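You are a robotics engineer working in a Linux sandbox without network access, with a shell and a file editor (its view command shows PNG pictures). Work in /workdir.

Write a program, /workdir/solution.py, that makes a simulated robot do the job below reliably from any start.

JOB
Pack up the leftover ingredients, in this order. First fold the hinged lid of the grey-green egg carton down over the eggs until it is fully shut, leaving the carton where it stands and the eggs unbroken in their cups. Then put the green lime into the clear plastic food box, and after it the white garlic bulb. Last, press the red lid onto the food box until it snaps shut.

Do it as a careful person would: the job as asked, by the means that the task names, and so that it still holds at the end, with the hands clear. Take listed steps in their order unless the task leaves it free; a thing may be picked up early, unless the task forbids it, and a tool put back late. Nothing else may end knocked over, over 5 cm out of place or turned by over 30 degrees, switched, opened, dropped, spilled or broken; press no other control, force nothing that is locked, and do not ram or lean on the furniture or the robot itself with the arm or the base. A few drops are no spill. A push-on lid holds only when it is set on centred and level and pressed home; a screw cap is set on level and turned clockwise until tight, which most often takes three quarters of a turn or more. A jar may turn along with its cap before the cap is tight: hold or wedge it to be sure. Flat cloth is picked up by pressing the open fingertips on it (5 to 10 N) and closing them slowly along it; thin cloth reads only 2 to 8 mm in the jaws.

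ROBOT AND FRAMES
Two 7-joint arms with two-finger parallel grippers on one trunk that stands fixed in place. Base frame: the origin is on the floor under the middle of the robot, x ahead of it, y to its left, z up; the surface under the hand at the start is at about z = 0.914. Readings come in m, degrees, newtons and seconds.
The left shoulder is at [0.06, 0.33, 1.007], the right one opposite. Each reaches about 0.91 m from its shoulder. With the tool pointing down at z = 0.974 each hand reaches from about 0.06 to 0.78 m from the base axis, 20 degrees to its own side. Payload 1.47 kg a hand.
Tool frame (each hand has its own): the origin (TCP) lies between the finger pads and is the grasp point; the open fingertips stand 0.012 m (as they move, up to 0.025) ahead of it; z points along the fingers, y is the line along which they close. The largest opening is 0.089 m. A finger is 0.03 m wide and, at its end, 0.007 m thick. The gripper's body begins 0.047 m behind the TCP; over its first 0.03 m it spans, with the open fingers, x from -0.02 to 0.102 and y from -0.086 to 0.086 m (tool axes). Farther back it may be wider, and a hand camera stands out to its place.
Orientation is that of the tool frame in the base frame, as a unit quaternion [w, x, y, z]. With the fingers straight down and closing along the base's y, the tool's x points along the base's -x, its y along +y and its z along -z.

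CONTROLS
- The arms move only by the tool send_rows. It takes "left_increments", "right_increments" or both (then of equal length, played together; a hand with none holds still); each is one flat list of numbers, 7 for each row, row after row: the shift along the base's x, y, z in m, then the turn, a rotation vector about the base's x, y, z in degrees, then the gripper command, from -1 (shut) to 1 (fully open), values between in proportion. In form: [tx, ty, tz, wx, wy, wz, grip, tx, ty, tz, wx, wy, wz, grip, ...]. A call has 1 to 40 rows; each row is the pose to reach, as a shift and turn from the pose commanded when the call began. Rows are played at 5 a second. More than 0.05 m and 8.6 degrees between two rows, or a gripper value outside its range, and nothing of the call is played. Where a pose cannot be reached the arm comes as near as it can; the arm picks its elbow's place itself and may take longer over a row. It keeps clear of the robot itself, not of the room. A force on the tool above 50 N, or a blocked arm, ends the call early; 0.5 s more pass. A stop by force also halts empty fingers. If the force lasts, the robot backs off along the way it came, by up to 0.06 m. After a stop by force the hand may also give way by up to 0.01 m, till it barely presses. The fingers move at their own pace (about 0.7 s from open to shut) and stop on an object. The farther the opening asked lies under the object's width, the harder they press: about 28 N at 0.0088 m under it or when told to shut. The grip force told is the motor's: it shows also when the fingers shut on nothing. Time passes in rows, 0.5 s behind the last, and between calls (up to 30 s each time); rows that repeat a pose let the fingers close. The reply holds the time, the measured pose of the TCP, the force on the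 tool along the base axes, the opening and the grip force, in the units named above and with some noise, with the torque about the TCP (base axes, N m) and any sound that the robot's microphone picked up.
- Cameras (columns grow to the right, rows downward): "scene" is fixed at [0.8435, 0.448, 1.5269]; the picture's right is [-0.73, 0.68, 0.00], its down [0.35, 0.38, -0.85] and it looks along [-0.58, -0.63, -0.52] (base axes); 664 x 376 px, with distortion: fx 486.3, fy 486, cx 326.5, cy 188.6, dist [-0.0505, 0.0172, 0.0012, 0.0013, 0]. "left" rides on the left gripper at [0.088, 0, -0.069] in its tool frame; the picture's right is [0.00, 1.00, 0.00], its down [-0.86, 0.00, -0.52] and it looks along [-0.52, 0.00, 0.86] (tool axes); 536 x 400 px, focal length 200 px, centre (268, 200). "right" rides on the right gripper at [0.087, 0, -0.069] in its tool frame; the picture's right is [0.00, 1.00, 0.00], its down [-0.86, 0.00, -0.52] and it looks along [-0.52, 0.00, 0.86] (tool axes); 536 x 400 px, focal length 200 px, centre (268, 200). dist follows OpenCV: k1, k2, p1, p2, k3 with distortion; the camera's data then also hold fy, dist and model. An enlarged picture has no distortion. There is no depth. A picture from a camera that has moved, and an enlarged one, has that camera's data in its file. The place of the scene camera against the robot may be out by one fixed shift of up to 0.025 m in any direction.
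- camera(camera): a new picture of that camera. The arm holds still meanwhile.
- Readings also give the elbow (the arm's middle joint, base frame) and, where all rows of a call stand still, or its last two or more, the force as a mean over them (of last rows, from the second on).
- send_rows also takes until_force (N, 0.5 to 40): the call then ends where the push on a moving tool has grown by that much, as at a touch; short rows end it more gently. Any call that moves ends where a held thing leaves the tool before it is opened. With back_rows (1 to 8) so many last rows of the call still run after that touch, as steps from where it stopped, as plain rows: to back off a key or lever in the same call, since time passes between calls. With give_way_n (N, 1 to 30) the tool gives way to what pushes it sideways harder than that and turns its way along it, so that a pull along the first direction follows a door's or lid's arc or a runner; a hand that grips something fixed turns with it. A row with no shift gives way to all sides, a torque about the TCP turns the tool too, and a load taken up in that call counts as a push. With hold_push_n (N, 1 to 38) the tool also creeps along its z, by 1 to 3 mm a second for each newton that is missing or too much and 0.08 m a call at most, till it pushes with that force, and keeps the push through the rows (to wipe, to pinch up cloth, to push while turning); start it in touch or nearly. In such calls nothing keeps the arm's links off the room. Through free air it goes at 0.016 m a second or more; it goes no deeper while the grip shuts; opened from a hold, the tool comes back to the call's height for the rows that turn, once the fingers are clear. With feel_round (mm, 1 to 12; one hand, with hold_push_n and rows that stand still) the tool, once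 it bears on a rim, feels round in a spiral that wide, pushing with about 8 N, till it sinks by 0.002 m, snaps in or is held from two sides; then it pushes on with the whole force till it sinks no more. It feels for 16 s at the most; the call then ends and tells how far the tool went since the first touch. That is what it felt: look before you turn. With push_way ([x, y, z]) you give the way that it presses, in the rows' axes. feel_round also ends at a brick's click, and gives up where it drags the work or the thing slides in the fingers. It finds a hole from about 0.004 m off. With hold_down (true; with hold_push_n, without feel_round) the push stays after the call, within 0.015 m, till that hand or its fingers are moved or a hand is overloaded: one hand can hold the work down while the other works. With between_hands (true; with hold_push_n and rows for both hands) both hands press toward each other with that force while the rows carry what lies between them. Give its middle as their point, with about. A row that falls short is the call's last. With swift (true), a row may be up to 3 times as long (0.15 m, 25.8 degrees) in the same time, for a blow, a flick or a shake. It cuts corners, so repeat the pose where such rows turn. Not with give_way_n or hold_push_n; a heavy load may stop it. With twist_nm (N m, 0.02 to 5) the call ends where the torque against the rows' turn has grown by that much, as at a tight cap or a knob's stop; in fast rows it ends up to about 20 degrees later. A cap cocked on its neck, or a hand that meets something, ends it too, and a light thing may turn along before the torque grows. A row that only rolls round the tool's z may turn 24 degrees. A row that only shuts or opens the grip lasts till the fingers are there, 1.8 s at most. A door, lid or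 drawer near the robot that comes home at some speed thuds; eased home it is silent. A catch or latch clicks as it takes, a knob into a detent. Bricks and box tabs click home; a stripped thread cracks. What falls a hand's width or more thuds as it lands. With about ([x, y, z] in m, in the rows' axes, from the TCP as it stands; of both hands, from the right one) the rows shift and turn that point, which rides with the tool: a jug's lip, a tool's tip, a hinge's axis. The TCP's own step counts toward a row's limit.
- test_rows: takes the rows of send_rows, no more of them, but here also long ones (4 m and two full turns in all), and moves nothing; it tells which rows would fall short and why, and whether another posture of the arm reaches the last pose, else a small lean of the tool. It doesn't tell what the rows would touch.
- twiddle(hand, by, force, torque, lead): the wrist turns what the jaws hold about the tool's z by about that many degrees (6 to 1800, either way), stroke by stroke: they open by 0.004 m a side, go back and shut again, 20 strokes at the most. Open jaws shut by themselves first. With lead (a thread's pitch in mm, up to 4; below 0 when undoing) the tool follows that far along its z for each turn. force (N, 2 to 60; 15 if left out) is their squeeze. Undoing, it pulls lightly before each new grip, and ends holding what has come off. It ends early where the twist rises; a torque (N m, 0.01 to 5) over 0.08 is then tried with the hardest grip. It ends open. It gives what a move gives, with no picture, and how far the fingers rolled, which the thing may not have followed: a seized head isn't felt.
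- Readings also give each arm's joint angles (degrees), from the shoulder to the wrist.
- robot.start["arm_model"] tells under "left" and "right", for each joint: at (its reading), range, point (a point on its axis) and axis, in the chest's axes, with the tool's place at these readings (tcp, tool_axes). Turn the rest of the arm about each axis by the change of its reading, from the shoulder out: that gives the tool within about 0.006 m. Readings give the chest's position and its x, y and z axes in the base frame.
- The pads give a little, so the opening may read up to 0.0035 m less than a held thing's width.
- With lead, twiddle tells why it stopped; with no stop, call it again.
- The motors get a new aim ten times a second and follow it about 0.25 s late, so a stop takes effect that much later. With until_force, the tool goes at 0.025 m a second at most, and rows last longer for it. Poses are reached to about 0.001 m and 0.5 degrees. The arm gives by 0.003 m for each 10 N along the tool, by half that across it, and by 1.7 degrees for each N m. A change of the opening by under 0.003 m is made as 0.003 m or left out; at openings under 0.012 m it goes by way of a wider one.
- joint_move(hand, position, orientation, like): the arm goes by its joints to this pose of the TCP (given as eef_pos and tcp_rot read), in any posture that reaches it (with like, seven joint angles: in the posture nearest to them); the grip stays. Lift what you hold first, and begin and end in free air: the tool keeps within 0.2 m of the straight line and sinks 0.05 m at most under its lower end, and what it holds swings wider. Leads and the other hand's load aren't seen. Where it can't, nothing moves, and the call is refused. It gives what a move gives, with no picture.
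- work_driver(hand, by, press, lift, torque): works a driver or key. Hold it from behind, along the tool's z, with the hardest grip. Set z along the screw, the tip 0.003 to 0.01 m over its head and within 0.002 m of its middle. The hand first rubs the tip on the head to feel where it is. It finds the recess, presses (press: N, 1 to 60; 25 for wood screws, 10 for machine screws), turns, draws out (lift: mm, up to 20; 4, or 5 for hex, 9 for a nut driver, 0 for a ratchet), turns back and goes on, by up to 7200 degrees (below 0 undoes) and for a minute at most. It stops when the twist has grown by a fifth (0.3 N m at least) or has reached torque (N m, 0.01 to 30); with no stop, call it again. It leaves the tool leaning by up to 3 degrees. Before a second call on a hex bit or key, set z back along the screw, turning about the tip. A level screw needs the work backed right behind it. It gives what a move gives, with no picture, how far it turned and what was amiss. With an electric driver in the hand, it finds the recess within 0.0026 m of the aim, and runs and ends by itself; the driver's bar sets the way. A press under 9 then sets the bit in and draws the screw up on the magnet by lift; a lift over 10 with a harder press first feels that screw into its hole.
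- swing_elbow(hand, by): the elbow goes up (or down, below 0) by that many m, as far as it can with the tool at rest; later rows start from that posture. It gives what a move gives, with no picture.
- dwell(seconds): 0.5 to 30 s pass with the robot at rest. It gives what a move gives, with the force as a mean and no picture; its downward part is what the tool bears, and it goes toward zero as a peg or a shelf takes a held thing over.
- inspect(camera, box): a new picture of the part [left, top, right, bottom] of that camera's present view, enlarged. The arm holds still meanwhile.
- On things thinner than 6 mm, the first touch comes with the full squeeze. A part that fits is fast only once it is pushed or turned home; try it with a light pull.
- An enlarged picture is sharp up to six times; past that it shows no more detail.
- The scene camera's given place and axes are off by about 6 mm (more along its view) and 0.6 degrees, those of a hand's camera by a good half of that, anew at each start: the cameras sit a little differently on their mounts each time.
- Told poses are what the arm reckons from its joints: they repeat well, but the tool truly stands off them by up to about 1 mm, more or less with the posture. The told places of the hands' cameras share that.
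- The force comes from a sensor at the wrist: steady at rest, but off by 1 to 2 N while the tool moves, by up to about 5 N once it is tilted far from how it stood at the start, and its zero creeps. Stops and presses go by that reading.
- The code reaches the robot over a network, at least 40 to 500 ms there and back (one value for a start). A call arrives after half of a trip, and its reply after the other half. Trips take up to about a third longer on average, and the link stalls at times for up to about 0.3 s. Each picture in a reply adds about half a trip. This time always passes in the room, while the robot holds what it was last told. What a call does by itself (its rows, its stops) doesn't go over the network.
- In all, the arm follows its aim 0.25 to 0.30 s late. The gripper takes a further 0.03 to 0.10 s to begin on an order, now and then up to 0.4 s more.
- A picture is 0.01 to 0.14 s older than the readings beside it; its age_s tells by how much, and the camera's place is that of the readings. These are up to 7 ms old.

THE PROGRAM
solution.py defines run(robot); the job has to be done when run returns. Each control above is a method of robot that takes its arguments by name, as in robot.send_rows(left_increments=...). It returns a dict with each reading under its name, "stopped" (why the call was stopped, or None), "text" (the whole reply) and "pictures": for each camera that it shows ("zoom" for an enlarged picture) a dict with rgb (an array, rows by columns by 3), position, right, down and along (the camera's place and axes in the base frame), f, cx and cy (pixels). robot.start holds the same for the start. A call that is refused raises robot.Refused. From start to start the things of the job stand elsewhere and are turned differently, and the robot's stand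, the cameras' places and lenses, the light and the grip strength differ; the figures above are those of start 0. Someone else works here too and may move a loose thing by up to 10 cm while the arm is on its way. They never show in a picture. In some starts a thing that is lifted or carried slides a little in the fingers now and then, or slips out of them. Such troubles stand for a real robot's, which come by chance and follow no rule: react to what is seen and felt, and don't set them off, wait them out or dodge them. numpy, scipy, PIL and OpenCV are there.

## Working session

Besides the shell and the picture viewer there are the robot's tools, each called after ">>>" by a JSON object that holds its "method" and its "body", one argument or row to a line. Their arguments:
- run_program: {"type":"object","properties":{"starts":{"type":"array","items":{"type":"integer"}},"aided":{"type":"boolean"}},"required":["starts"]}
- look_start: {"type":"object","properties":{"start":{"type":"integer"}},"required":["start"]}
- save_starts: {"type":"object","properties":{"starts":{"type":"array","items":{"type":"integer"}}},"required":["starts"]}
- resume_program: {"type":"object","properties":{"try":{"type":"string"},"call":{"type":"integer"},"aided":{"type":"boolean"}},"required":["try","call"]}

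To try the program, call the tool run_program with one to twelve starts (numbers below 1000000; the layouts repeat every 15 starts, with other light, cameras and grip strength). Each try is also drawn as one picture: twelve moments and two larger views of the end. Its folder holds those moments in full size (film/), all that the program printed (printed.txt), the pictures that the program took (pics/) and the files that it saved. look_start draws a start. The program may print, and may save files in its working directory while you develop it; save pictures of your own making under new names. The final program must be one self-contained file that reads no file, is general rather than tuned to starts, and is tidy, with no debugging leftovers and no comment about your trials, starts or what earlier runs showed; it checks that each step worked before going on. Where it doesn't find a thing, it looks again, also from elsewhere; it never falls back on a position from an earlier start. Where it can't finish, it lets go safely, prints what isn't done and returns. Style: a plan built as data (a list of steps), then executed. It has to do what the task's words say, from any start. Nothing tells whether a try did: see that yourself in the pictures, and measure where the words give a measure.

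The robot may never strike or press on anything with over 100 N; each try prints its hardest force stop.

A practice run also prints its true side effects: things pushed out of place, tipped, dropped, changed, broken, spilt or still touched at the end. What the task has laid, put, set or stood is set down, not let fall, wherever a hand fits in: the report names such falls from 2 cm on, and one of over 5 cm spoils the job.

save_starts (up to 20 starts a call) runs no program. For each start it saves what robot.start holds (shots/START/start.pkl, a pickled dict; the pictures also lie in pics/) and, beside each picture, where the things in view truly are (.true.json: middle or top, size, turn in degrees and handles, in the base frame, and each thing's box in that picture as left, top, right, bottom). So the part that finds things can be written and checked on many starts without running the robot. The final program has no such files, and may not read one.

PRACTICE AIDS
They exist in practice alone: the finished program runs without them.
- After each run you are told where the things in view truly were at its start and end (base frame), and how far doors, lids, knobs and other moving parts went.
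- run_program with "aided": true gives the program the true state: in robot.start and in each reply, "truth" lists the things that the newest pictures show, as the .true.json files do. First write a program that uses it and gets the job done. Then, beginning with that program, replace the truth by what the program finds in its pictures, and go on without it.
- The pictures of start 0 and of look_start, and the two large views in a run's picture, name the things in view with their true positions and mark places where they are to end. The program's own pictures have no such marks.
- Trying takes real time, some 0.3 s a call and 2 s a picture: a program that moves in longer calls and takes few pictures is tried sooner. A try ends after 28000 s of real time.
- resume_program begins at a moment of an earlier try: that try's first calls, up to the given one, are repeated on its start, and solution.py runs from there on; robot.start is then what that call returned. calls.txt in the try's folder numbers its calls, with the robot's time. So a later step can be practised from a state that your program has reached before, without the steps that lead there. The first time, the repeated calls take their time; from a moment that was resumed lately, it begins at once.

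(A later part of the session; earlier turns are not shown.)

```bash
cd /workdir; ls; ls runs | tail -20; wc -l dev/p_*.py; cat dev/build.sh
```

```text
dev
pics
runs
shots
solution.py
start0
026_start105
026_start107
026_start108
026_start95
026_start96
026_start97
026_start98
026_start99
027_start103
027_start104
027_start109
027_start110
027_start111
027_start112
027_start113
027_start114
027_start115
027_start116
027_start117
027_start95
  147 dev/p_arm.py
   44 dev/p_debug.py
   29 dev/p_fault.py
  109 dev/p_geom.py
  406 dev/p_job.py
   46 dev/p_moved.py
  333 dev/p_vision.py
 1114 total
#!/bin/bash
cd /workdir/dev; cat p_geom.py p_vision.py p_arm.py p_job.py > ../solution.py
[ -n "$1" ] && cat p_debug.py >> ../solution.py
[ "$1" = fault ] && { echo "SEED=$2; FAULTS=$3" >> ../solution.py; cat p_fault.py >> ../solution.py; }
[ "$1" = moved ] && { echo "SEED=$2; MOVES=$3" >> ../solution.py; cat p_moved.py >> ../solution.py; }
python3 -c "import ast;ast.parse(open('/workdir/solution.py').read())" && wc -l ../solution.py
```

```bash
cd /workdir; cat dev/p_geom.py dev/p_vision.py
```

```text
"""Shut the egg carton, pack the lime and the garlic into the food box and snap its lid on.

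The left hand folds the carton shut; the right hand does the rest. Things are found by fitting
their outlines to pictures of the hand cameras, and every contact is made by feel.
"""
from dataclasses import dataclass
from functools import cached_property, partial
from itertools import product
from typing import Callable

import cv2
import numpy as np
from scipy.optimize import least_squares, minimize
from scipy.spatial.transform import Rotation

UP = np.array([0.0, 0.0, 1.0])
COUNTER_Z = 0.914


class Setback(Exception):
    """An attempt went wrong in a way that a fresh look and another attempt may put right."""


# ---------------------------------------------------------------- geometry

def wrap(angle, period=360.0):
    return (angle + period / 2) % period - period / 2


def heading(yaw):
    return np.array([np.cos(np.radians(yaw)), np.sin(np.radians(yaw)), 0.0])


def circle(step):
    return np.array([heading(yaw) for yaw in range(0, 360, step)])


def bearing(vector):
    return np.degrees(np.arctan2(vector[1], vector[0]))


def turn(axis, degrees):
    return Rotation.from_rotvec(np.asarray(axis) * degrees, degrees=True)


def at_height(point, z):
    return np.array([point[0], point[1], z])


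def pointing_down(yaw):
    """Fingers down; the camera looks toward heading(yaw), the jaws close across that."""
    return turn(UP, yaw) * Rotation.from_quat([0, 1, 0, 0])


def yaw_and_lean(rot):
    """Split a tool orientation so that rot = lean * pointing_down(yaw); lean is a rotation vector."""
    axis = np.cross(-UP, rot.apply(UP))
    sine = np.linalg.norm(axis)
    lean = axis * np.arctan2(sine, -rot.apply(UP)[2]) / max(sine, 1e-9)
    return bearing((Rotation.from_rotvec(-lean) * rot).apply([-1, 0, 0])), lean


@dataclass
class Pose:
    pos: np.ndarray
    rot: Rotation

    @staticmethod
    def putting(own_point, place, rot):
        """The pose with this orientation that brings a point of its own frame to a place."""
        return Pose(np.asarray(place) - rot.apply(own_point), rot)

    def shifted(self, shift):
        return Pose(self.pos + shift, self.rot)

    def raised(self, height):
        return self.shifted(height * UP)

    def nudged(self, shift, radians=(0, 0, 0)):
        """This pose, shifted along and turned about its own axes."""
        return self @ Pose(np.asarray(shift, float), Rotation.from_rotvec(radians))

    def to_own(self, point):
        return self.rot.inv().apply(np.asarray(point) - self.pos)

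    def to_base(self, own_point):
        return self.pos + self.rot.apply(own_point)

    def __matmul__(self, other):
        return Pose(self.to_base(other.pos), self.rot * other.rot)

    def inverse(self):
        return Pose(self.to_own(np.zeros(3)), self.rot.inv())

    @property
    def yaw(self):
        return bearing(self.rot.apply([1, 0, 0]))

    @property
    def tilt(self):
        return np.degrees(np.arccos(min(1.0, abs(self.rot.apply(UP)[2]))))


def standing(x, y, yaw, z=COUNTER_Z):
    return Pose(np.array([x, y, z]), turn(UP, yaw))


def apart(one, other):
    return np.linalg.norm(one.pos - other.pos)


# ---------------------------------------------------------------- the things

class Shape:
    """A solid as a stack of level rounded rectangles, with stations spread round its outline.

    A ring is (height, half length, half width, corner radius). The origin lies in the middle of
    the solid's foot and x runs along its length.
    """

    def __init__(self, rings, stations, stretch=1.0):
        z, length, width, radius = np.array(rings, float).T[:, :, None]
        self.height, self.half_length, self.half_width = z.max(), stretch * length.max(), width.max()
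        widest = np.argmax(width)
        arc = np.pi / 2 * radius[widest, 0]
        side, end = (2 * (half - radius)[widest, 0] + 1e-9 for half in (length, width))
        way = np.cumsum([0] + [arc, side, arc, end] * 2)
        at = (np.arange(stations) + 0.5) / stations * way[-1]
        angle = np.interp(at, way, np.radians([0, 90, 90, 180, 180, 270, 270, 360, 360]))
        along = np.interp(at, way, [1, 1, -1, -1, -1, -1, 1, 1, 1])
        across = np.interp(at, way, [1, 1, 1, 1, -1, -1, -1, -1, 1])
        self.normals = np.c_[np.cos(angle), stretch * np.sin(angle), np.zeros(stations)]
        self.normals /= np.linalg.norm(self.normals, axis=1, keepdims=True)
        self.points = np.stack([stretch * (along * (length - radius) + radius * np.cos(angle)),
                                across * (width - radius) + radius * np.sin(angle),
                                z * np.ones(stations)], axis=-1)
        self.support = np.sum(self.points * self.normals, axis=-1)

    def outline(self, eye):
        """At each station, the point of the ring that stands out most from `eye` (own frame, one or many)."""
        eye = np.asarray(eye)[..., None, :]
        stands_out = (self.support - eye @ self.normals.T) / (eye[..., 2:] - self.points[..., 2])
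        return self.points[np.argmax(stands_out, axis=-2), np.arange(len(self.normals))]

    def reach(self, angle):
        """How far a fruit of this shape extends from its middle, at that angle to its length."""
        return np.hypot(*(heading(angle)[:2] * (self.half_length, self.half_width)))


def ball(radius, waist, stretch=1.0):
    """A rounded fruit that is widest at the height `waist`."""
    angles = np.radians(np.arange(-40, 80, 20))
    return Shape([(waist + 0.023 * np.sin(a), *[radius * np.cos(a)] * 3) for a in angles], 36, stretch)


@dataclass(eq=False)
class Thing:
    """`tint` is its colour as an offset from the counter's; `purity` is how far a hue may stray from that."""
    name: str
    shape: Shape
    tint: tuple
    purity: float = np.inf


LIME = Thing("lime", ball(0.0237, 0.021, 1.17), (-0.24, 0.55), 0.5)
GARLIC = Thing("garlic bulb", ball(0.0275, 0.015), (-0.11, -0.24))
BOX = Thing("food box", Shape([(0.002, 0.066, 0.031, 0.015), (0.056, 0.081, 0.045, 0.026)], 72), (-0.08, -0.18))
LID = Thing("red lid", Shape([(0.002, 0.083, 0.0487, 0.032), (0.012, 0.0845, 0.0487, 0.03)], 72), (0.7, -0.29), 0.6)

BOX_FLOOR, BOX_RIM, BOX_INSIDE = 0.004, 0.061, (0.074, 0.037)
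LID_SEAT = 0.0525

CARTON_HINGE, CARTON_LID_DEPTH, CARTON_TOP = np.array([0.0, 0.053, 0.035]), 0.036, 0.070


def corners(half_length, near, far, z):
    return [(x, y, z) for x in (-half_length, half_length) for y in (near, far)]


CARTON_TRAY = corners(0.068, -0.043, 0.043, 0.0) + corners(0.078, -0.053, 0.053, 0.034)
CARTON_LID = corners(0.075, 0.002, 0.104, 0.0) + corners(0.066, 0.010, 0.096, CARTON_LID_DEPTH)


def on_carton_lid(angle, points):
    """Points of the carton's frame, given as: along the hinge, out from it, above the plane of the lid's rim."""
    return CARTON_HINGE + turn([-1, 0, 0], angle).apply(np.multiply(points, (1, -1, 1)))


# ---------------------------------------------------------------- pictures

class View:
    """A picture of a hand camera. Colours are taken as log ratios, relative to the counter's own."""

    def __init__(self, picture, mount, tan=None):
        """`tan` is the counter's colour to this camera; a wide view of the worktop can do without."""
        axes = np.array([picture["right"], picture["down"], picture["along"]]).T
        self.told = Pose(np.array(picture["position"]), Rotation.from_matrix(axes))
        self.camera = self.told.nudged(mount[:3], mount[3:])
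        self.focal, self.centre = picture["f"], np.array([picture["cx"], picture["cy"]])
        logs = np.log(cv2.GaussianBlur(picture["rgb"].astype(np.float32), (0, 0), 0.7) + 8)
        brightness, colour = logs.max(axis=-1), logs[..., :2] - logs[..., 1:]
        if tan is None:
            worktop = grid_round((0.42, -0.1), (0.16, 0.45), 0.01, COUNTER_Z)
            tan = np.nanmedian(self.read(colour, worktop[None])[0], axis=0)
        bright = brightness >= np.median(brightness)
        counter = bright & (np.abs(colour - tan) < 0.14).all(axis=-1)
        counter = counter if counter.any() else bright
        self.tan = np.median(colour[counter], axis=0)
        self.brightness, self.colour = brightness - np.median(brightness[counter]), colour - self.tan
        self.lit = self.brightness > -0.9

    @cached_property
    def sharp_edges(self):
        """A mask of them; the bare counter has none, not even in its glare and shadows."""
        layers = np.dstack([self.brightness, 1.5 * self.colour])
        detail = cv2.GaussianBlur(layers, (0, 0), 0.8) - cv2.GaussianBlur(layers, (0, 0), 2.5)
        return cv2.medianBlur((np.linalg.norm(detail, axis=-1) > 0.03).astype(np.uint8), 3)

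    def clutter(self, points):
        """The share of the points at which anything but the bare counter shows."""
        bare = (self.sharp_edges == 0) & (self.brightness > -0.55) & (np.linalg.norm(self.colour, axis=-1) < 0.28)
        return 1 - np.nan_to_num(self.read(bare, points[None])).mean()

    def likeness(self, thing):
        """Per pixel: 0 for the counter's colour, 1 for the thing's."""
        tint = np.array(thing.tint) / np.dot(thing.tint, thing.tint)
        share, stray = self.colour @ tint, self.colour @ (tint[1], -tint[0])
        return (np.clip(share, 0, 1.2) * np.clip(2 - np.abs(stray) / thing.purity, 0, 1)).astype(np.float32)

    def pixels(self, points):
        local = (points - self.camera.pos) @ self.camera.rot.as_matrix()
        return self.centre + self.focal * local[..., :2] / np.maximum(local[..., 2:], 1e-3)

    def read(self, image, points):
        """The image where a 2-D array of base-frame points shows in it; NaN outside the picture."""
        where = self.pixels(points).astype(np.float32) - 0.5
        return cv2.remap(image.astype(np.float32, copy=False), where, None, cv2.INTER_LINEAR,
                         borderValue=[np.nan] * 4)


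@dataclass
class Edges:
    """Where a view shows a shape's outline: a camera ray, a model point and a normal for each station found."""
    rays: np.ndarray
    points: np.ndarray
    normals: np.ndarray
    contrast: np.ndarray

    def misfit(self, camera, pose):
        """How far each edge lies outside the outline of the shape at that pose."""
        eye, rays = pose.to_own(camera.pos), (pose.rot.inv() * camera.rot).apply(self.rays)
        hits = eye + rays * ((self.points[:, 2] - eye[2]) / rays[:, 2])[:, None]
        return np.sum((hits - self.points) * self.normals, axis=1)


@dataclass
class Fit:
    """A thing's pose in a picture, and the share of its outline that bears it out."""
    pose: Pose = None
    share: float = 0.0


def best(fits):
    return max(fits, key=lambda fit: fit.share, default=Fit())


def trace(view, likeness, shape, pose, reach):
    """Find the sharpest drop in likeness within `reach` of each station of the outline."""
    points = shape.outline(pose.to_own(view.camera.pos))
    start, outward = pose.to_base(points), pose.rot.apply(shape.normals)
    step = 0.5 * max(view.camera.to_own(pose.pos)[2], 0.05) / view.focal
    half = int(np.ceil(reach / step)) + 2
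    offsets = step * np.arange(-half - 3, half + 4)
    profiles = view.read(likeness, start[:, None] + offsets[:, None] * outward[:, None])
    drops = np.nan_to_num(profiles[:, :-6] - profiles[:, 6:])
    at = 1 + np.argmax(drops[:, 1:-1], axis=1)
    before, peak, after = (drops[np.arange(len(at)), at + k] for k in (-1, 0, 1))
    found = (peak > 0.25) & (peak >= before) & (peak > after)
    offset = step * (at - half + 0.5 * (after - before) / np.maximum(2 * peak - before - after, 1e-6))
    rays = view.camera.to_own(start + offset[:, None] * outward)
    return Edges(rays[found], points[found], shape.normals[found], peak[found])


LEVEL, FREE = [0, 1, 5], [0, 1, 2, 3, 4, 5]


def settle(view, thing, pose, freedom=LEVEL, reaches=(0.012, 0.006, 0.003)):
    """Fit the thing's outline to the picture, starting from a pose nearby."""
    likeness = view.likeness(thing)
    for reach in reaches:
        edges, start = trace(view, likeness, thing.shape, pose, reach), pose
        if len(edges.rays) < 8:
            return Fit(pose)

        def moved(values):
            change = np.zeros(6)
            change[freedom] = values
            return start.nudged(change[:3], 20 * change[3:])

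        pose = moved(least_squares(lambda values: np.r_[edges.misfit(view.camera, moved(values)), 0.05 * values],
                                   np.zeros(len(freedom)), loss="cauchy", f_scale=reach / 4, x_scale=0.01,
                                   gtol=None, ftol=1e-3, xtol=1e-3, max_nfev=12).x)
    tolerance = 0.002 + apart(pose, view.camera) / view.focal
    closeness = np.exp(-(edges.misfit(view.camera, pose) / tolerance) ** 2)
    return Fit(pose, closeness @ np.minimum(edges.contrast / 0.5, 1) / len(thing.shape.normals))


def grid_round(middle, span, step, z):
    axes = [np.arange(m - s, m + s + 1e-6, step) for m, s in zip(middle, span)]
    return np.stack(np.meshgrid(*axes, [z]), axis=-1).reshape(-1, 3)


def search(view, thing, middle, span, z=COUNTER_Z, taken=()):
    """The best fit of the thing standing at height z within `span` (x, y) of `middle`, clear of boxes at `taken`."""
    likeness, shape, step = view.likeness(thing), thing.shape, 0.008
    spots = grid_round(middle, span, step, z)
    probes = 0.7 * shape.half_width * circle(60) + shape.height / 2 * UP
    promising = view.read(cv2.blur(likeness * view.lit, (5, 5)), spots[:, None] + probes).mean(axis=1) > 0.3
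    sight = view.camera.pos - spots
    for pose, rise in product(taken, (0.0, 0.05)):
        in_front = spots + sight * rise / sight[:, 2:]
        promising &= (np.abs(pose.to_own(in_front)[:, :2]) > (0.085, 0.05)).any(axis=1)
    spots, candidates, starts = spots[promising], [], []
    for yaw in range(0, 180, 10 if shape.half_length > 0.05 else 45) if len(spots) else ():
        axes = turn(UP, yaw).as_matrix()
        points = spots[:, None] + shape.outline((view.camera.pos - spots) @ axes)[:, ::2] @ axes.T
        outward = 0.7 * step * shape.normals[::2] @ axes.T
        drops = np.nan_to_num(view.read(likeness, points - outward) - view.read(likeness, points + outward))
        scores = np.clip(drops, -0.3, 0.7).mean(axis=1)
        candidates += [(scores[i], *spots[i, :2], yaw) for i in np.argsort(-scores)[:30]]
    for _, x, y, yaw in sorted(candidates, reverse=True):
        if len(starts) < 5 and all(np.hypot(x - other.pos[0], y - other.pos[1]) > 0.01 for other in starts):
            starts.append(standing(x, y, yaw, z))
    return best(settle(view, thing, start) for start in starts)


def lid_in(view, middle, span):
    """The lid in any attitude: it may lie on the counter or on the box, or lean on it."""
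    rough = best(search(view, LID, middle, span, COUNTER_Z + z) for z in (0.0, 0.025, LID_SEAT))
    if rough.pose is None:
        return rough
    tilts = [(0, 0)] + [(0.7, 0), (-0.7, 0), (0, 0.35), (0, -0.35)] * int(rough.share < 0.85)
    fit = best(settle(view, LID, rough.pose.nudged([0, 0, 0], [*tilt, 0]), FREE, (0.03, 0.02, 0.012, 0.006, 0.003))
               for tilt in tilts)
    if abs(fit.pose.pos[2] - COUNTER_Z) < 0.008 and fit.pose.tilt < 6:
        return Fit(settle(view, LID, standing(*fit.pose.pos[:2], fit.pose.yaw)).pose, fit.share)
    return fit


def white_bulb(view, spots):
    """For each spot, the share of a bulb's outline round it along which the picture is whiter inside than out."""
    whiteness = view.brightness - view.colour.sum(axis=-1)
    inner, outer = (view.read(whiteness, spots[:, None] + radius * circle(10) + 0.02 * UP) for radius in (0.022, 0.030))
    return np.clip(np.nan_to_num(inner - outer) / 0.15, -1, 1).mean(axis=1)


def contents(view, box):
    """The fruit that a view from above shows in the box, with their poses in the box's frame."""
    found, spots = {}, grid_round((0, 0), (0.05, 0.012), 0.002, BOX_FLOOR)
    lime = search(view, LIME, box.pos, (0.06, 0.06), COUNTER_Z + BOX_FLOOR)
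    if lime.share > 0.5 and (np.abs(box.to_own(lime.pose.pos)[:2]) < BOX_INSIDE).all():
        found[LIME] = box.inverse() @ lime.pose
        spots = spots[np.linalg.norm(spots - found[LIME].pos, axis=1) > 0.035]
    shares = white_bulb(view, box.to_base(spots))
    if shares.max() > 0.67:
        found[GARLIC] = Pose(spots[np.argmax(shares)], Rotation.identity())
    return found


def within_rim(box, points, margin=0.0):
    """Which of the points lie, seen from above, inside the box's rim or within that margin of it."""
    own = box.to_own(points.reshape(-1, 3)).reshape(points.shape)
    return (np.abs(own[..., :2]) < (BOX.shape.half_length + margin, BOX.shape.half_width + margin)).all(axis=-1)


def room_round(view, fruit, box):
    """For each 5 degrees of bearing, how far from the fruit's middle the counter is bare."""
    radii = np.arange(0.038, 0.076, 0.002)
    rays = fruit.pos + 0.018 * UP + circle(5)[:, None] * radii[:, None]
    blocked = (view.read(view.sharp_edges, rays) > 0.5) | within_rim(box, rays)
    return np.where(blocked, radii, radii[-1]).min(axis=1)


def carton_in(views, middle, span, near=None):
    """The carton's pose and its lid's angle, by the best overlap of its two halves with its colours.

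    With `near` (pose, angle) only that estimate is refined. None if the carton doesn't show.
    """
    votes = []
    for view in views:
        redder, yellower = np.moveaxis(cv2.GaussianBlur(view.colour, (0, 0), 1.0), -1, 0)
        pulp = (0.11 * yellower - 0.24 * redder > 0.014) & (np.abs(yellower + 0.2) < 0.1) & (redder < -0.12)
        pulp = cv2.medianBlur((pulp & view.lit).astype(np.uint8), 5)
        solid = cv2.dilate(view.sharp_edges | (np.hypot(redder, yellower) > 0.2), np.ones((7, 7)))
        solid = cv2.erode(solid, np.ones((11, 11))) & cv2.dilate(pulp, np.ones((91, 91)))
        votes.append(np.select([pulp > 0, solid > 0], [1.0, 0.7], -1.0).astype(np.float32))

    def overlap(values):
        """The votes under the carton's image, and that image's area."""
        pose, total = standing(*values[:3]), np.zeros(2)
        parts = [pose.to_base(CARTON_TRAY), pose.to_base(on_carton_lid(np.clip(values[3], 0, 150), CARTON_LID))]
        for view, vote in zip(views, votes):
            mask = np.zeros(vote.shape, np.uint8)
            for part in parts:
                cv2.fillConvexPoly(mask, cv2.convexHull((16 * view.pixels(part) - 8).astype(np.int32)), 1, shift=4)
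            total += np.array([cv2.mean(vote, mask)[0], 1]) * cv2.countNonZero(mask)
        return total

    def refine(start, rounds):
        simplex = start + np.vstack([np.zeros(4), np.diag([0.015, 0.015, 12, 15])])
        return minimize(lambda values: -overlap(values)[0], start, method="Nelder-Mead",
                        options=dict(initial_simplex=simplex, maxfev=rounds))

    if near:
        starts = [np.array([*near[0].pos[:2], near[0].yaw, near[1]])]
    else:
        spots = grid_round(middle, span, 0.01, COUNTER_Z + 0.05)
        density = np.nan_to_num(views[-1].read(cv2.blur((votes[-1] == 1) * 1.0, (51, 51)), spots[:, None]))
        x, y, _ = spots[np.argmax(density)]
        rough = [refine(np.array([x, y, yaw, angle]), 70) for yaw in range(0, 360, 45) for angle in (5, 80)]
        starts = [result.x for result in sorted(rough, key=lambda result: result.fun)[:4]]
    values = min((refine(start, 200) for start in starts), key=lambda result: result.fun).x
    score, area = overlap(values)
    return (standing(*values[:3]), np.clip(values[3], 0, 150)) if score > 0.55 * area else None


def calibrate(views, lid):
    """How the camera truly sits on its mount, from views all round the lid; also the misfit that is left."""
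    poses = [settle(view, LID, lid, FREE, (0.02, 0.012, 0.006, 0.003)).pose for view in views]
    traces = [trace(view, view.likeness(LID), LID.shape, pose, 0.002) for view, pose in zip(views, poses)]
    if min(len(edges.rays) for edges in traces) < 45:
        return np.zeros(6), np.inf
    usual = np.array([0.0035, 0.0035, 0.0035, 0.007, 0.007, 0.007])

    def misfits(values):
        pose = lid.nudged([*values[6:8], 0], [0, 0, values[8]])
        gaps = np.concatenate([edges.misfit(view.told.nudged(values[:3], values[3:6]), pose)
                               for view, edges in zip(views, traces)])
        return np.r_[gaps / (1 + (gaps / 0.0005) ** 2) ** 0.25, 0.0005 * values[:6] / usual]

    result = least_squares(misfits, np.zeros(9), x_scale=0.005)
    return result.x[:6], np.median(np.abs(result.fun))
```

```bash
cd /workdir; cat dev/p_arm.py; cat dev/p_debug.py dev/p_fault.py
```

```text
# ---------------------------------------------------------------- arms

CRUISE_Z = 1.05
FULL_GAP = 0.089
CAMERA_IN_TOOL = np.array([0.087, 0.0, -0.069])
WRIST_BEHIND_TCP, WRIST_OFFSET, WRIST_REACH = 0.247, 0.076, 0.625


def fingertip(gap):
    """The point between the fingertips in the tool frame; they swing forward as they close."""
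    return np.array([0.0, 0.0, np.sqrt(0.055 ** 2 - (gap / 2 - 0.009) ** 2) - 0.030])


class Arm:
    def __init__(self, robot, name):
        self.robot, self.name = robot, name
        self.side = 1 if name == "left" else -1
        self.shoulder = np.array(robot.start["chest position"]) + robot.start["arm_model"][name]["point"][0]
        self.reply = robot.start
        self.opening = FULL_GAP
        self.heard = ""
        self.mount = np.zeros(6)
        self.tan = View(robot.start["pictures"][name], self.mount).tan

    @property
    def pose(self):
        w, x, y, z = self.reply[f"{self.name}_tcp_rot"]
        return Pose(np.array(self.reply[f"{self.name}_eef_pos"]), Rotation.from_quat([x, y, z, w]))

    @property
    def gap(self):
        return self.reply[f"{self.name}_finger_gap"]

    @property
    def holding(self):
        return self.opening == 0 and self.gap > 0.005

    def _take(self, reply):
        self.reply = {**self.reply, **reply}
        self.heard += "".join(line for line in reply["text"].splitlines() if line.startswith("heard"))

    def to_wrist(self, pose):
        return pose.to_base([0, 0, -WRIST_BEHIND_TCP]) - self.shoulder

    def twist(self, pose):
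        """How far the last joint stands from the middle of its range at a pose, with the elbow up."""
        return wrap(yaw_and_lean(pose.rot)[0] - bearing(self.to_wrist(pose)) - 180)

    def stretch(self, pose):
        """Distance from the shoulder to the wrist joint at a pose."""
        x, y, z = pose.rot.inv().apply(self.to_wrist(pose))
        return np.hypot(np.hypot(x, y) - WRIST_OFFSET, z)

    def within_reach(self, tool_point, place, rot, headroom=0.0):
        """Like Pose.putting, but leaning back about the place as far as the arm's length demands."""
        across = heading(bearing(np.asarray(place) - self.shoulder) - 90)
        for lean in range(0, 50):
            pose = Pose.putting(tool_point, place, turn(across, lean) * rot)
            if self.stretch(pose.raised(headroom)) <= WRIST_REACH:
                return pose
        raise Setback("the place is out of reach")

    def easiest(self, poses):
        return min(poses, key=lambda pose: abs(self.twist(pose)))

    def _between(self, start, twist, goal, pace):
        """Poses from start to goal, turning the way round that keeps the last joint in its range."""
        (yaw, lean), (goal_yaw, goal_lean) = yaw_and_lean(start.rot), yaw_and_lean(goal.rot)
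        rough = self.twist(goal) - twist + wrap(bearing(self.to_wrist(goal)) - bearing(self.to_wrist(start)))
        sweep = rough + wrap(goal_yaw - yaw - rough)
        angle = np.hypot(sweep, np.degrees(np.linalg.norm(goal_lean - lean)))
        count = max(1, int(np.ceil(max(np.linalg.norm(goal.pos - start.pos) / pace, angle / 7.5))))
        return [Pose(start.pos + s * (goal.pos - start.pos),
                     Rotation.from_rotvec(lean + s * (goal_lean - lean)) * pointing_down(yaw + s * sweep))
                for s in np.arange(1, count + 1) / count]

    def move(self, *goals, pace=0.04, opening=None, **options):
        """Go through the goals at `pace` metres a row. Returns why the arm stopped early, or None."""
        if opening is not None:
            self.opening = opening
        grip = float(np.clip(2 * self.opening / FULL_GAP - 1, -1, 1))
        last, twist, poses = self.pose, self.side * self.reply[f"{self.name}_joint angles"][6], []
        for goal in goals:
            poses += self._between(last, twist, goal, pace)
            last, twist = goal, self.twist(goal)
        for part in np.array_split(np.arange(len(poses)), -(-len(poses) // 40)):
            here = self.pose
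            rows = [[*(poses[i].pos - here.pos), *(poses[i].rot * here.rot.inv()).as_rotvec(degrees=True), grip]
                    for i in part]
            self._take(self.robot.send_rows(**{f"{self.name}_increments": np.ravel(rows).tolist()}, **options))
            if self.reply["stopped"]:
                return self.reply["stopped"]
        return None

    def go(self, *goals, **options):
        """A move that must not meet anything and must arrive."""
        stopped = self.move(*goals, **options)
        for _ in range(3):
            if not stopped and np.linalg.norm(self.pose.pos - goals[-1].pos) > 0.002:
                stopped = self.move(goals[-1], **options)
        if stopped or np.linalg.norm(self.pose.pos - goals[-1].pos) > 0.006:
            raise Setback(f"the {self.name} hand did not get through: {stopped or 'it fell short'}")

    def feel(self, goal, force, pace=0.001):
        """Creep toward the goal; tell whether the tool met something on the way."""
        return self.move(goal, pace=pace, until_force=force) is not None

    def push(self, force):
        self.move(*[self.pose] * 14, hold_push_n=force)

    def set_jaws(self, opening):
        self.move(self.pose, opening=opening)

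    def travel(self, goal, clear_z, pace=0.04, opening=None):
        """Rise to `clear_z` at least, cross over, and come down on the goal from above."""
        if self.pose.pos[2] < clear_z - 0.002:
            self.go(self.pose.raised(clear_z - self.pose.pos[2]), pace=pace / 2)
        ways = [goal.raised(clear_z - goal.pos[2])] if goal.pos[2] < clear_z - 0.002 else []
        self.go(*ways, goal, pace=pace, opening=opening)

    def shove(self, start, end, force):
        """Push from one place toward another with the flat of the shut fingertips, then lift them off."""
        way = bearing(end - start)
        first, last = min(([self.within_reach(fingertip(0), place, pointing_down(way + yaw), 0.07) for place in (start, end)]
                           for yaw in (90, -90)), key=lambda stroke: abs(self.twist(stroke[0])))
        self.travel(first.raised(0.07), CRUISE_Z, opening=0)
        if self.feel(first, 3, pace=0.005):
            self.go(self.pose.raised(0.005))
        self.feel(last, force, pace=0.003)
        clear = self.pose.shifted(-0.006 * heading(way))
        self.go(clear, clear.raised(0.06), pace=0.01)

    def outward(self, target):
        """The yaw at which the last joint is in the middle of its range over the target."""
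        return bearing(np.asarray(target) - self.shoulder) + 180

    def look(self):
        self._take(self.robot.camera(camera=self.name))
        return View(self.reply["pictures"][self.name], self.mount, self.tan)

    def look_at(self, target, height, yaws, clear_z=CRUISE_Z):
        """Take a picture from that height over the target, at the easiest of the yaws."""
        clear_of_fingers = CAMERA_IN_TOOL + height * np.array([-0.3, 0.0, 1.0])
        self.travel(self.easiest(self.within_reach(clear_of_fingers, target, pointing_down(yaw)) for yaw in yaws), clear_z)
        return self.look()


# ---- dev tracing
import builtins as _b, time as _t
_LOG=open('log.txt','w'); _S={'n':0,'clock':0,'T':{}}
np.set_printoptions(precision=4,suppress=True,linewidth=200)
def _log(*a): _LOG.write('%3d %5.0f '%(_S['n'],_S['clock'])+' '.join(map(str,a))+'\n'); _LOG.flush()
def print(*a): _b.print(*a); _log('PRINT',*a)
def _fmt(v):
    if isinstance(v,Pose): return '(%.4f %.4f %.4f y%.1f t%.1f)'%(*v.pos,v.yaw,v.tilt)
    if isinstance(v,Fit): return '%.2f %s'%(v.share,_fmt(v.pose))
    if isinstance(v,Thing): return v.name
    if isinstance(v,dict): return '{'+', '.join(_fmt(k)+':'+_fmt(x) for k,x in v.items())+'}'
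    if isinstance(v,(tuple,list)): return '['+' '.join(_fmt(x) for x in v)+']'
    if isinstance(v,View): return ''
    if isinstance(v,float): return '%.4f'%v
    return str(v)
def _wrap(o,name,show=lambda a:''):
    f=o[name] if isinstance(o,dict) else getattr(o,name)
    def g(*a,**k):
        r=f(*a,**k); _log(name,show(a),'->',_fmt(r)); return r
    if isinstance(o,dict): o[name]=g
    else: setattr(o,name,g)
_wrap(Job,'recognise',lambda a:a[2].name)
_cf=Job.confirm
def _confirm(self,v,t,s):
    _log('still_there',t.name,_fmt(settle(v,t,self.places[t])),'was',_fmt(self.places[t])); return _cf(self,v,t,s)
Job.confirm=_confirm
_wrap(Job,'choose_grip')
_wrap(Job,'grip_shown',lambda a:(lambda e,f:'%.2f d %s rot %s'%(f.share,e.to_own(f.pose.pos)*1e3,(e.rot.inv()*f.pose.rot).as_rotvec(degrees=True).round(1)))(a[0].right.pose@a[2].inverse(),settle(a[1],LID,a[0].right.pose@a[2].inverse(),FREE,(0.02,0.012,0.008,0.004,0.002))))
_wrap(Arm,'feel',lambda a:'left %.4f at %s'%(apart(a[0].pose,a[1]),_fmt(a[0].pose)))
_wrap(Arm,'push',lambda a:'%d z %.4f F %s %s'%(a[1],a[0].pose.pos[2],a[0].reply[a[0].name+'_wrist_force'],a[0].heard))
_wrap(Arm,'set_jaws',lambda a:'%.3f gap %.4f at %s'%(a[1],a[0].gap,_fmt(a[0].pose)))
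for _n in ('carton_in','calibrate','contents'): _wrap(globals(),_n)
_take0=Arm._take
def _take(self,r):
    _take0(self,r); _S['n']+=1; _S['clock']=r.get('clock',_S['clock']); h=self.name; j=self.reply[h+'_joint angles']
    ex=[l[:170] for l in r['text'].split('\n') if not l.startswith(('left','right','chest','clock','picture')) and 'changed by as much' not in l and 'camera' not in l]
    if ex or abs(j[2])>75 or abs(j[6])>145 or self.reply[h+'_elbow'][2]<1.1: _log('    !',h,self.reply[h+'_eef_pos'],j,self.reply[h+'_elbow'][2],ex)
    for t in r.get('truth',[]):
        if t['name'] in ('lime','garlic bulb','food box','lid','egg box'):
            key=(t['centre'],t['yaw'],t['tilt'])
            if _S['T'].get(t['name'])!=key and 'right' not in r.get('pictures',{'right':0}).keys()^{'right'} and r.get('pictures'): _S['T'][t['name']]=key; _log('      truth',t['name'],*key)
Arm._take=_take

# ---- dev fault injection
_F={'rng':None,'todo':{},'k':0,'thing':None}
_move0=Arm.move
def _move(self,*goals,**kw):
    if self.name=='right':
        if _F['rng'] is None:
            _F['rng']=r=np.random.default_rng(int(abs(self.robot.start['right_eef_pos'][0]*1e4+self.robot.start['left_eef_pos'][1]*1e7))+SEED)
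            _F['todo']={n:(int(r.choice([2,2,2,3])),r.uniform(0.5,1)) for n in FAULTS}; SCATTER and _F['todo'].update(lid=(2,0.99)); _log('FAULTS',_F['todo'])
        if not self.holding: _F['k']=0
        else:
            _F['k']+=1; t=_F['thing']
            if t in _F['todo'] and _F['todo'][t][0]==_F['k']:
                k,s=_F['todo'].pop(t); s=s if k<3 else s/3
                P=self._between(self.pose,self.side*self.reply['right_joint angles'][6],goals[0],kw.get('pace',0.04))
                _move0(self,P[min(len(P)-1,int(s*len(P)))],pace=kw.get('pace',0.04))
                if SCATTER and t=='lid':
                    d=_F['rng'].uniform(0.02,0.05)*heading(_F['rng'].uniform(0,360)); _move0(self,Pose(self.pose.pos+d,self.pose.rot))
                _move0(self,self.pose,opening=self.gap+(0.008 if t!='lid' else 0.003)); _log('DROP',t,k,s,_fmt(self.pose))
                _move0(self,self.pose,self.pose,opening=0)
                return 'the held thing left the tool'
    return _move0(self,*goals,**kw)
Arm.move=_move
def _mark(name,get):
    f=getattr(Job,name)
    def g(self,*a):
        _F['thing']=get(a); return f(self,*a)
    setattr(Job,name,g)
_mark('pick_fruit',lambda a:a[0].name); _mark('pinch_lid',lambda a:'lid')
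```

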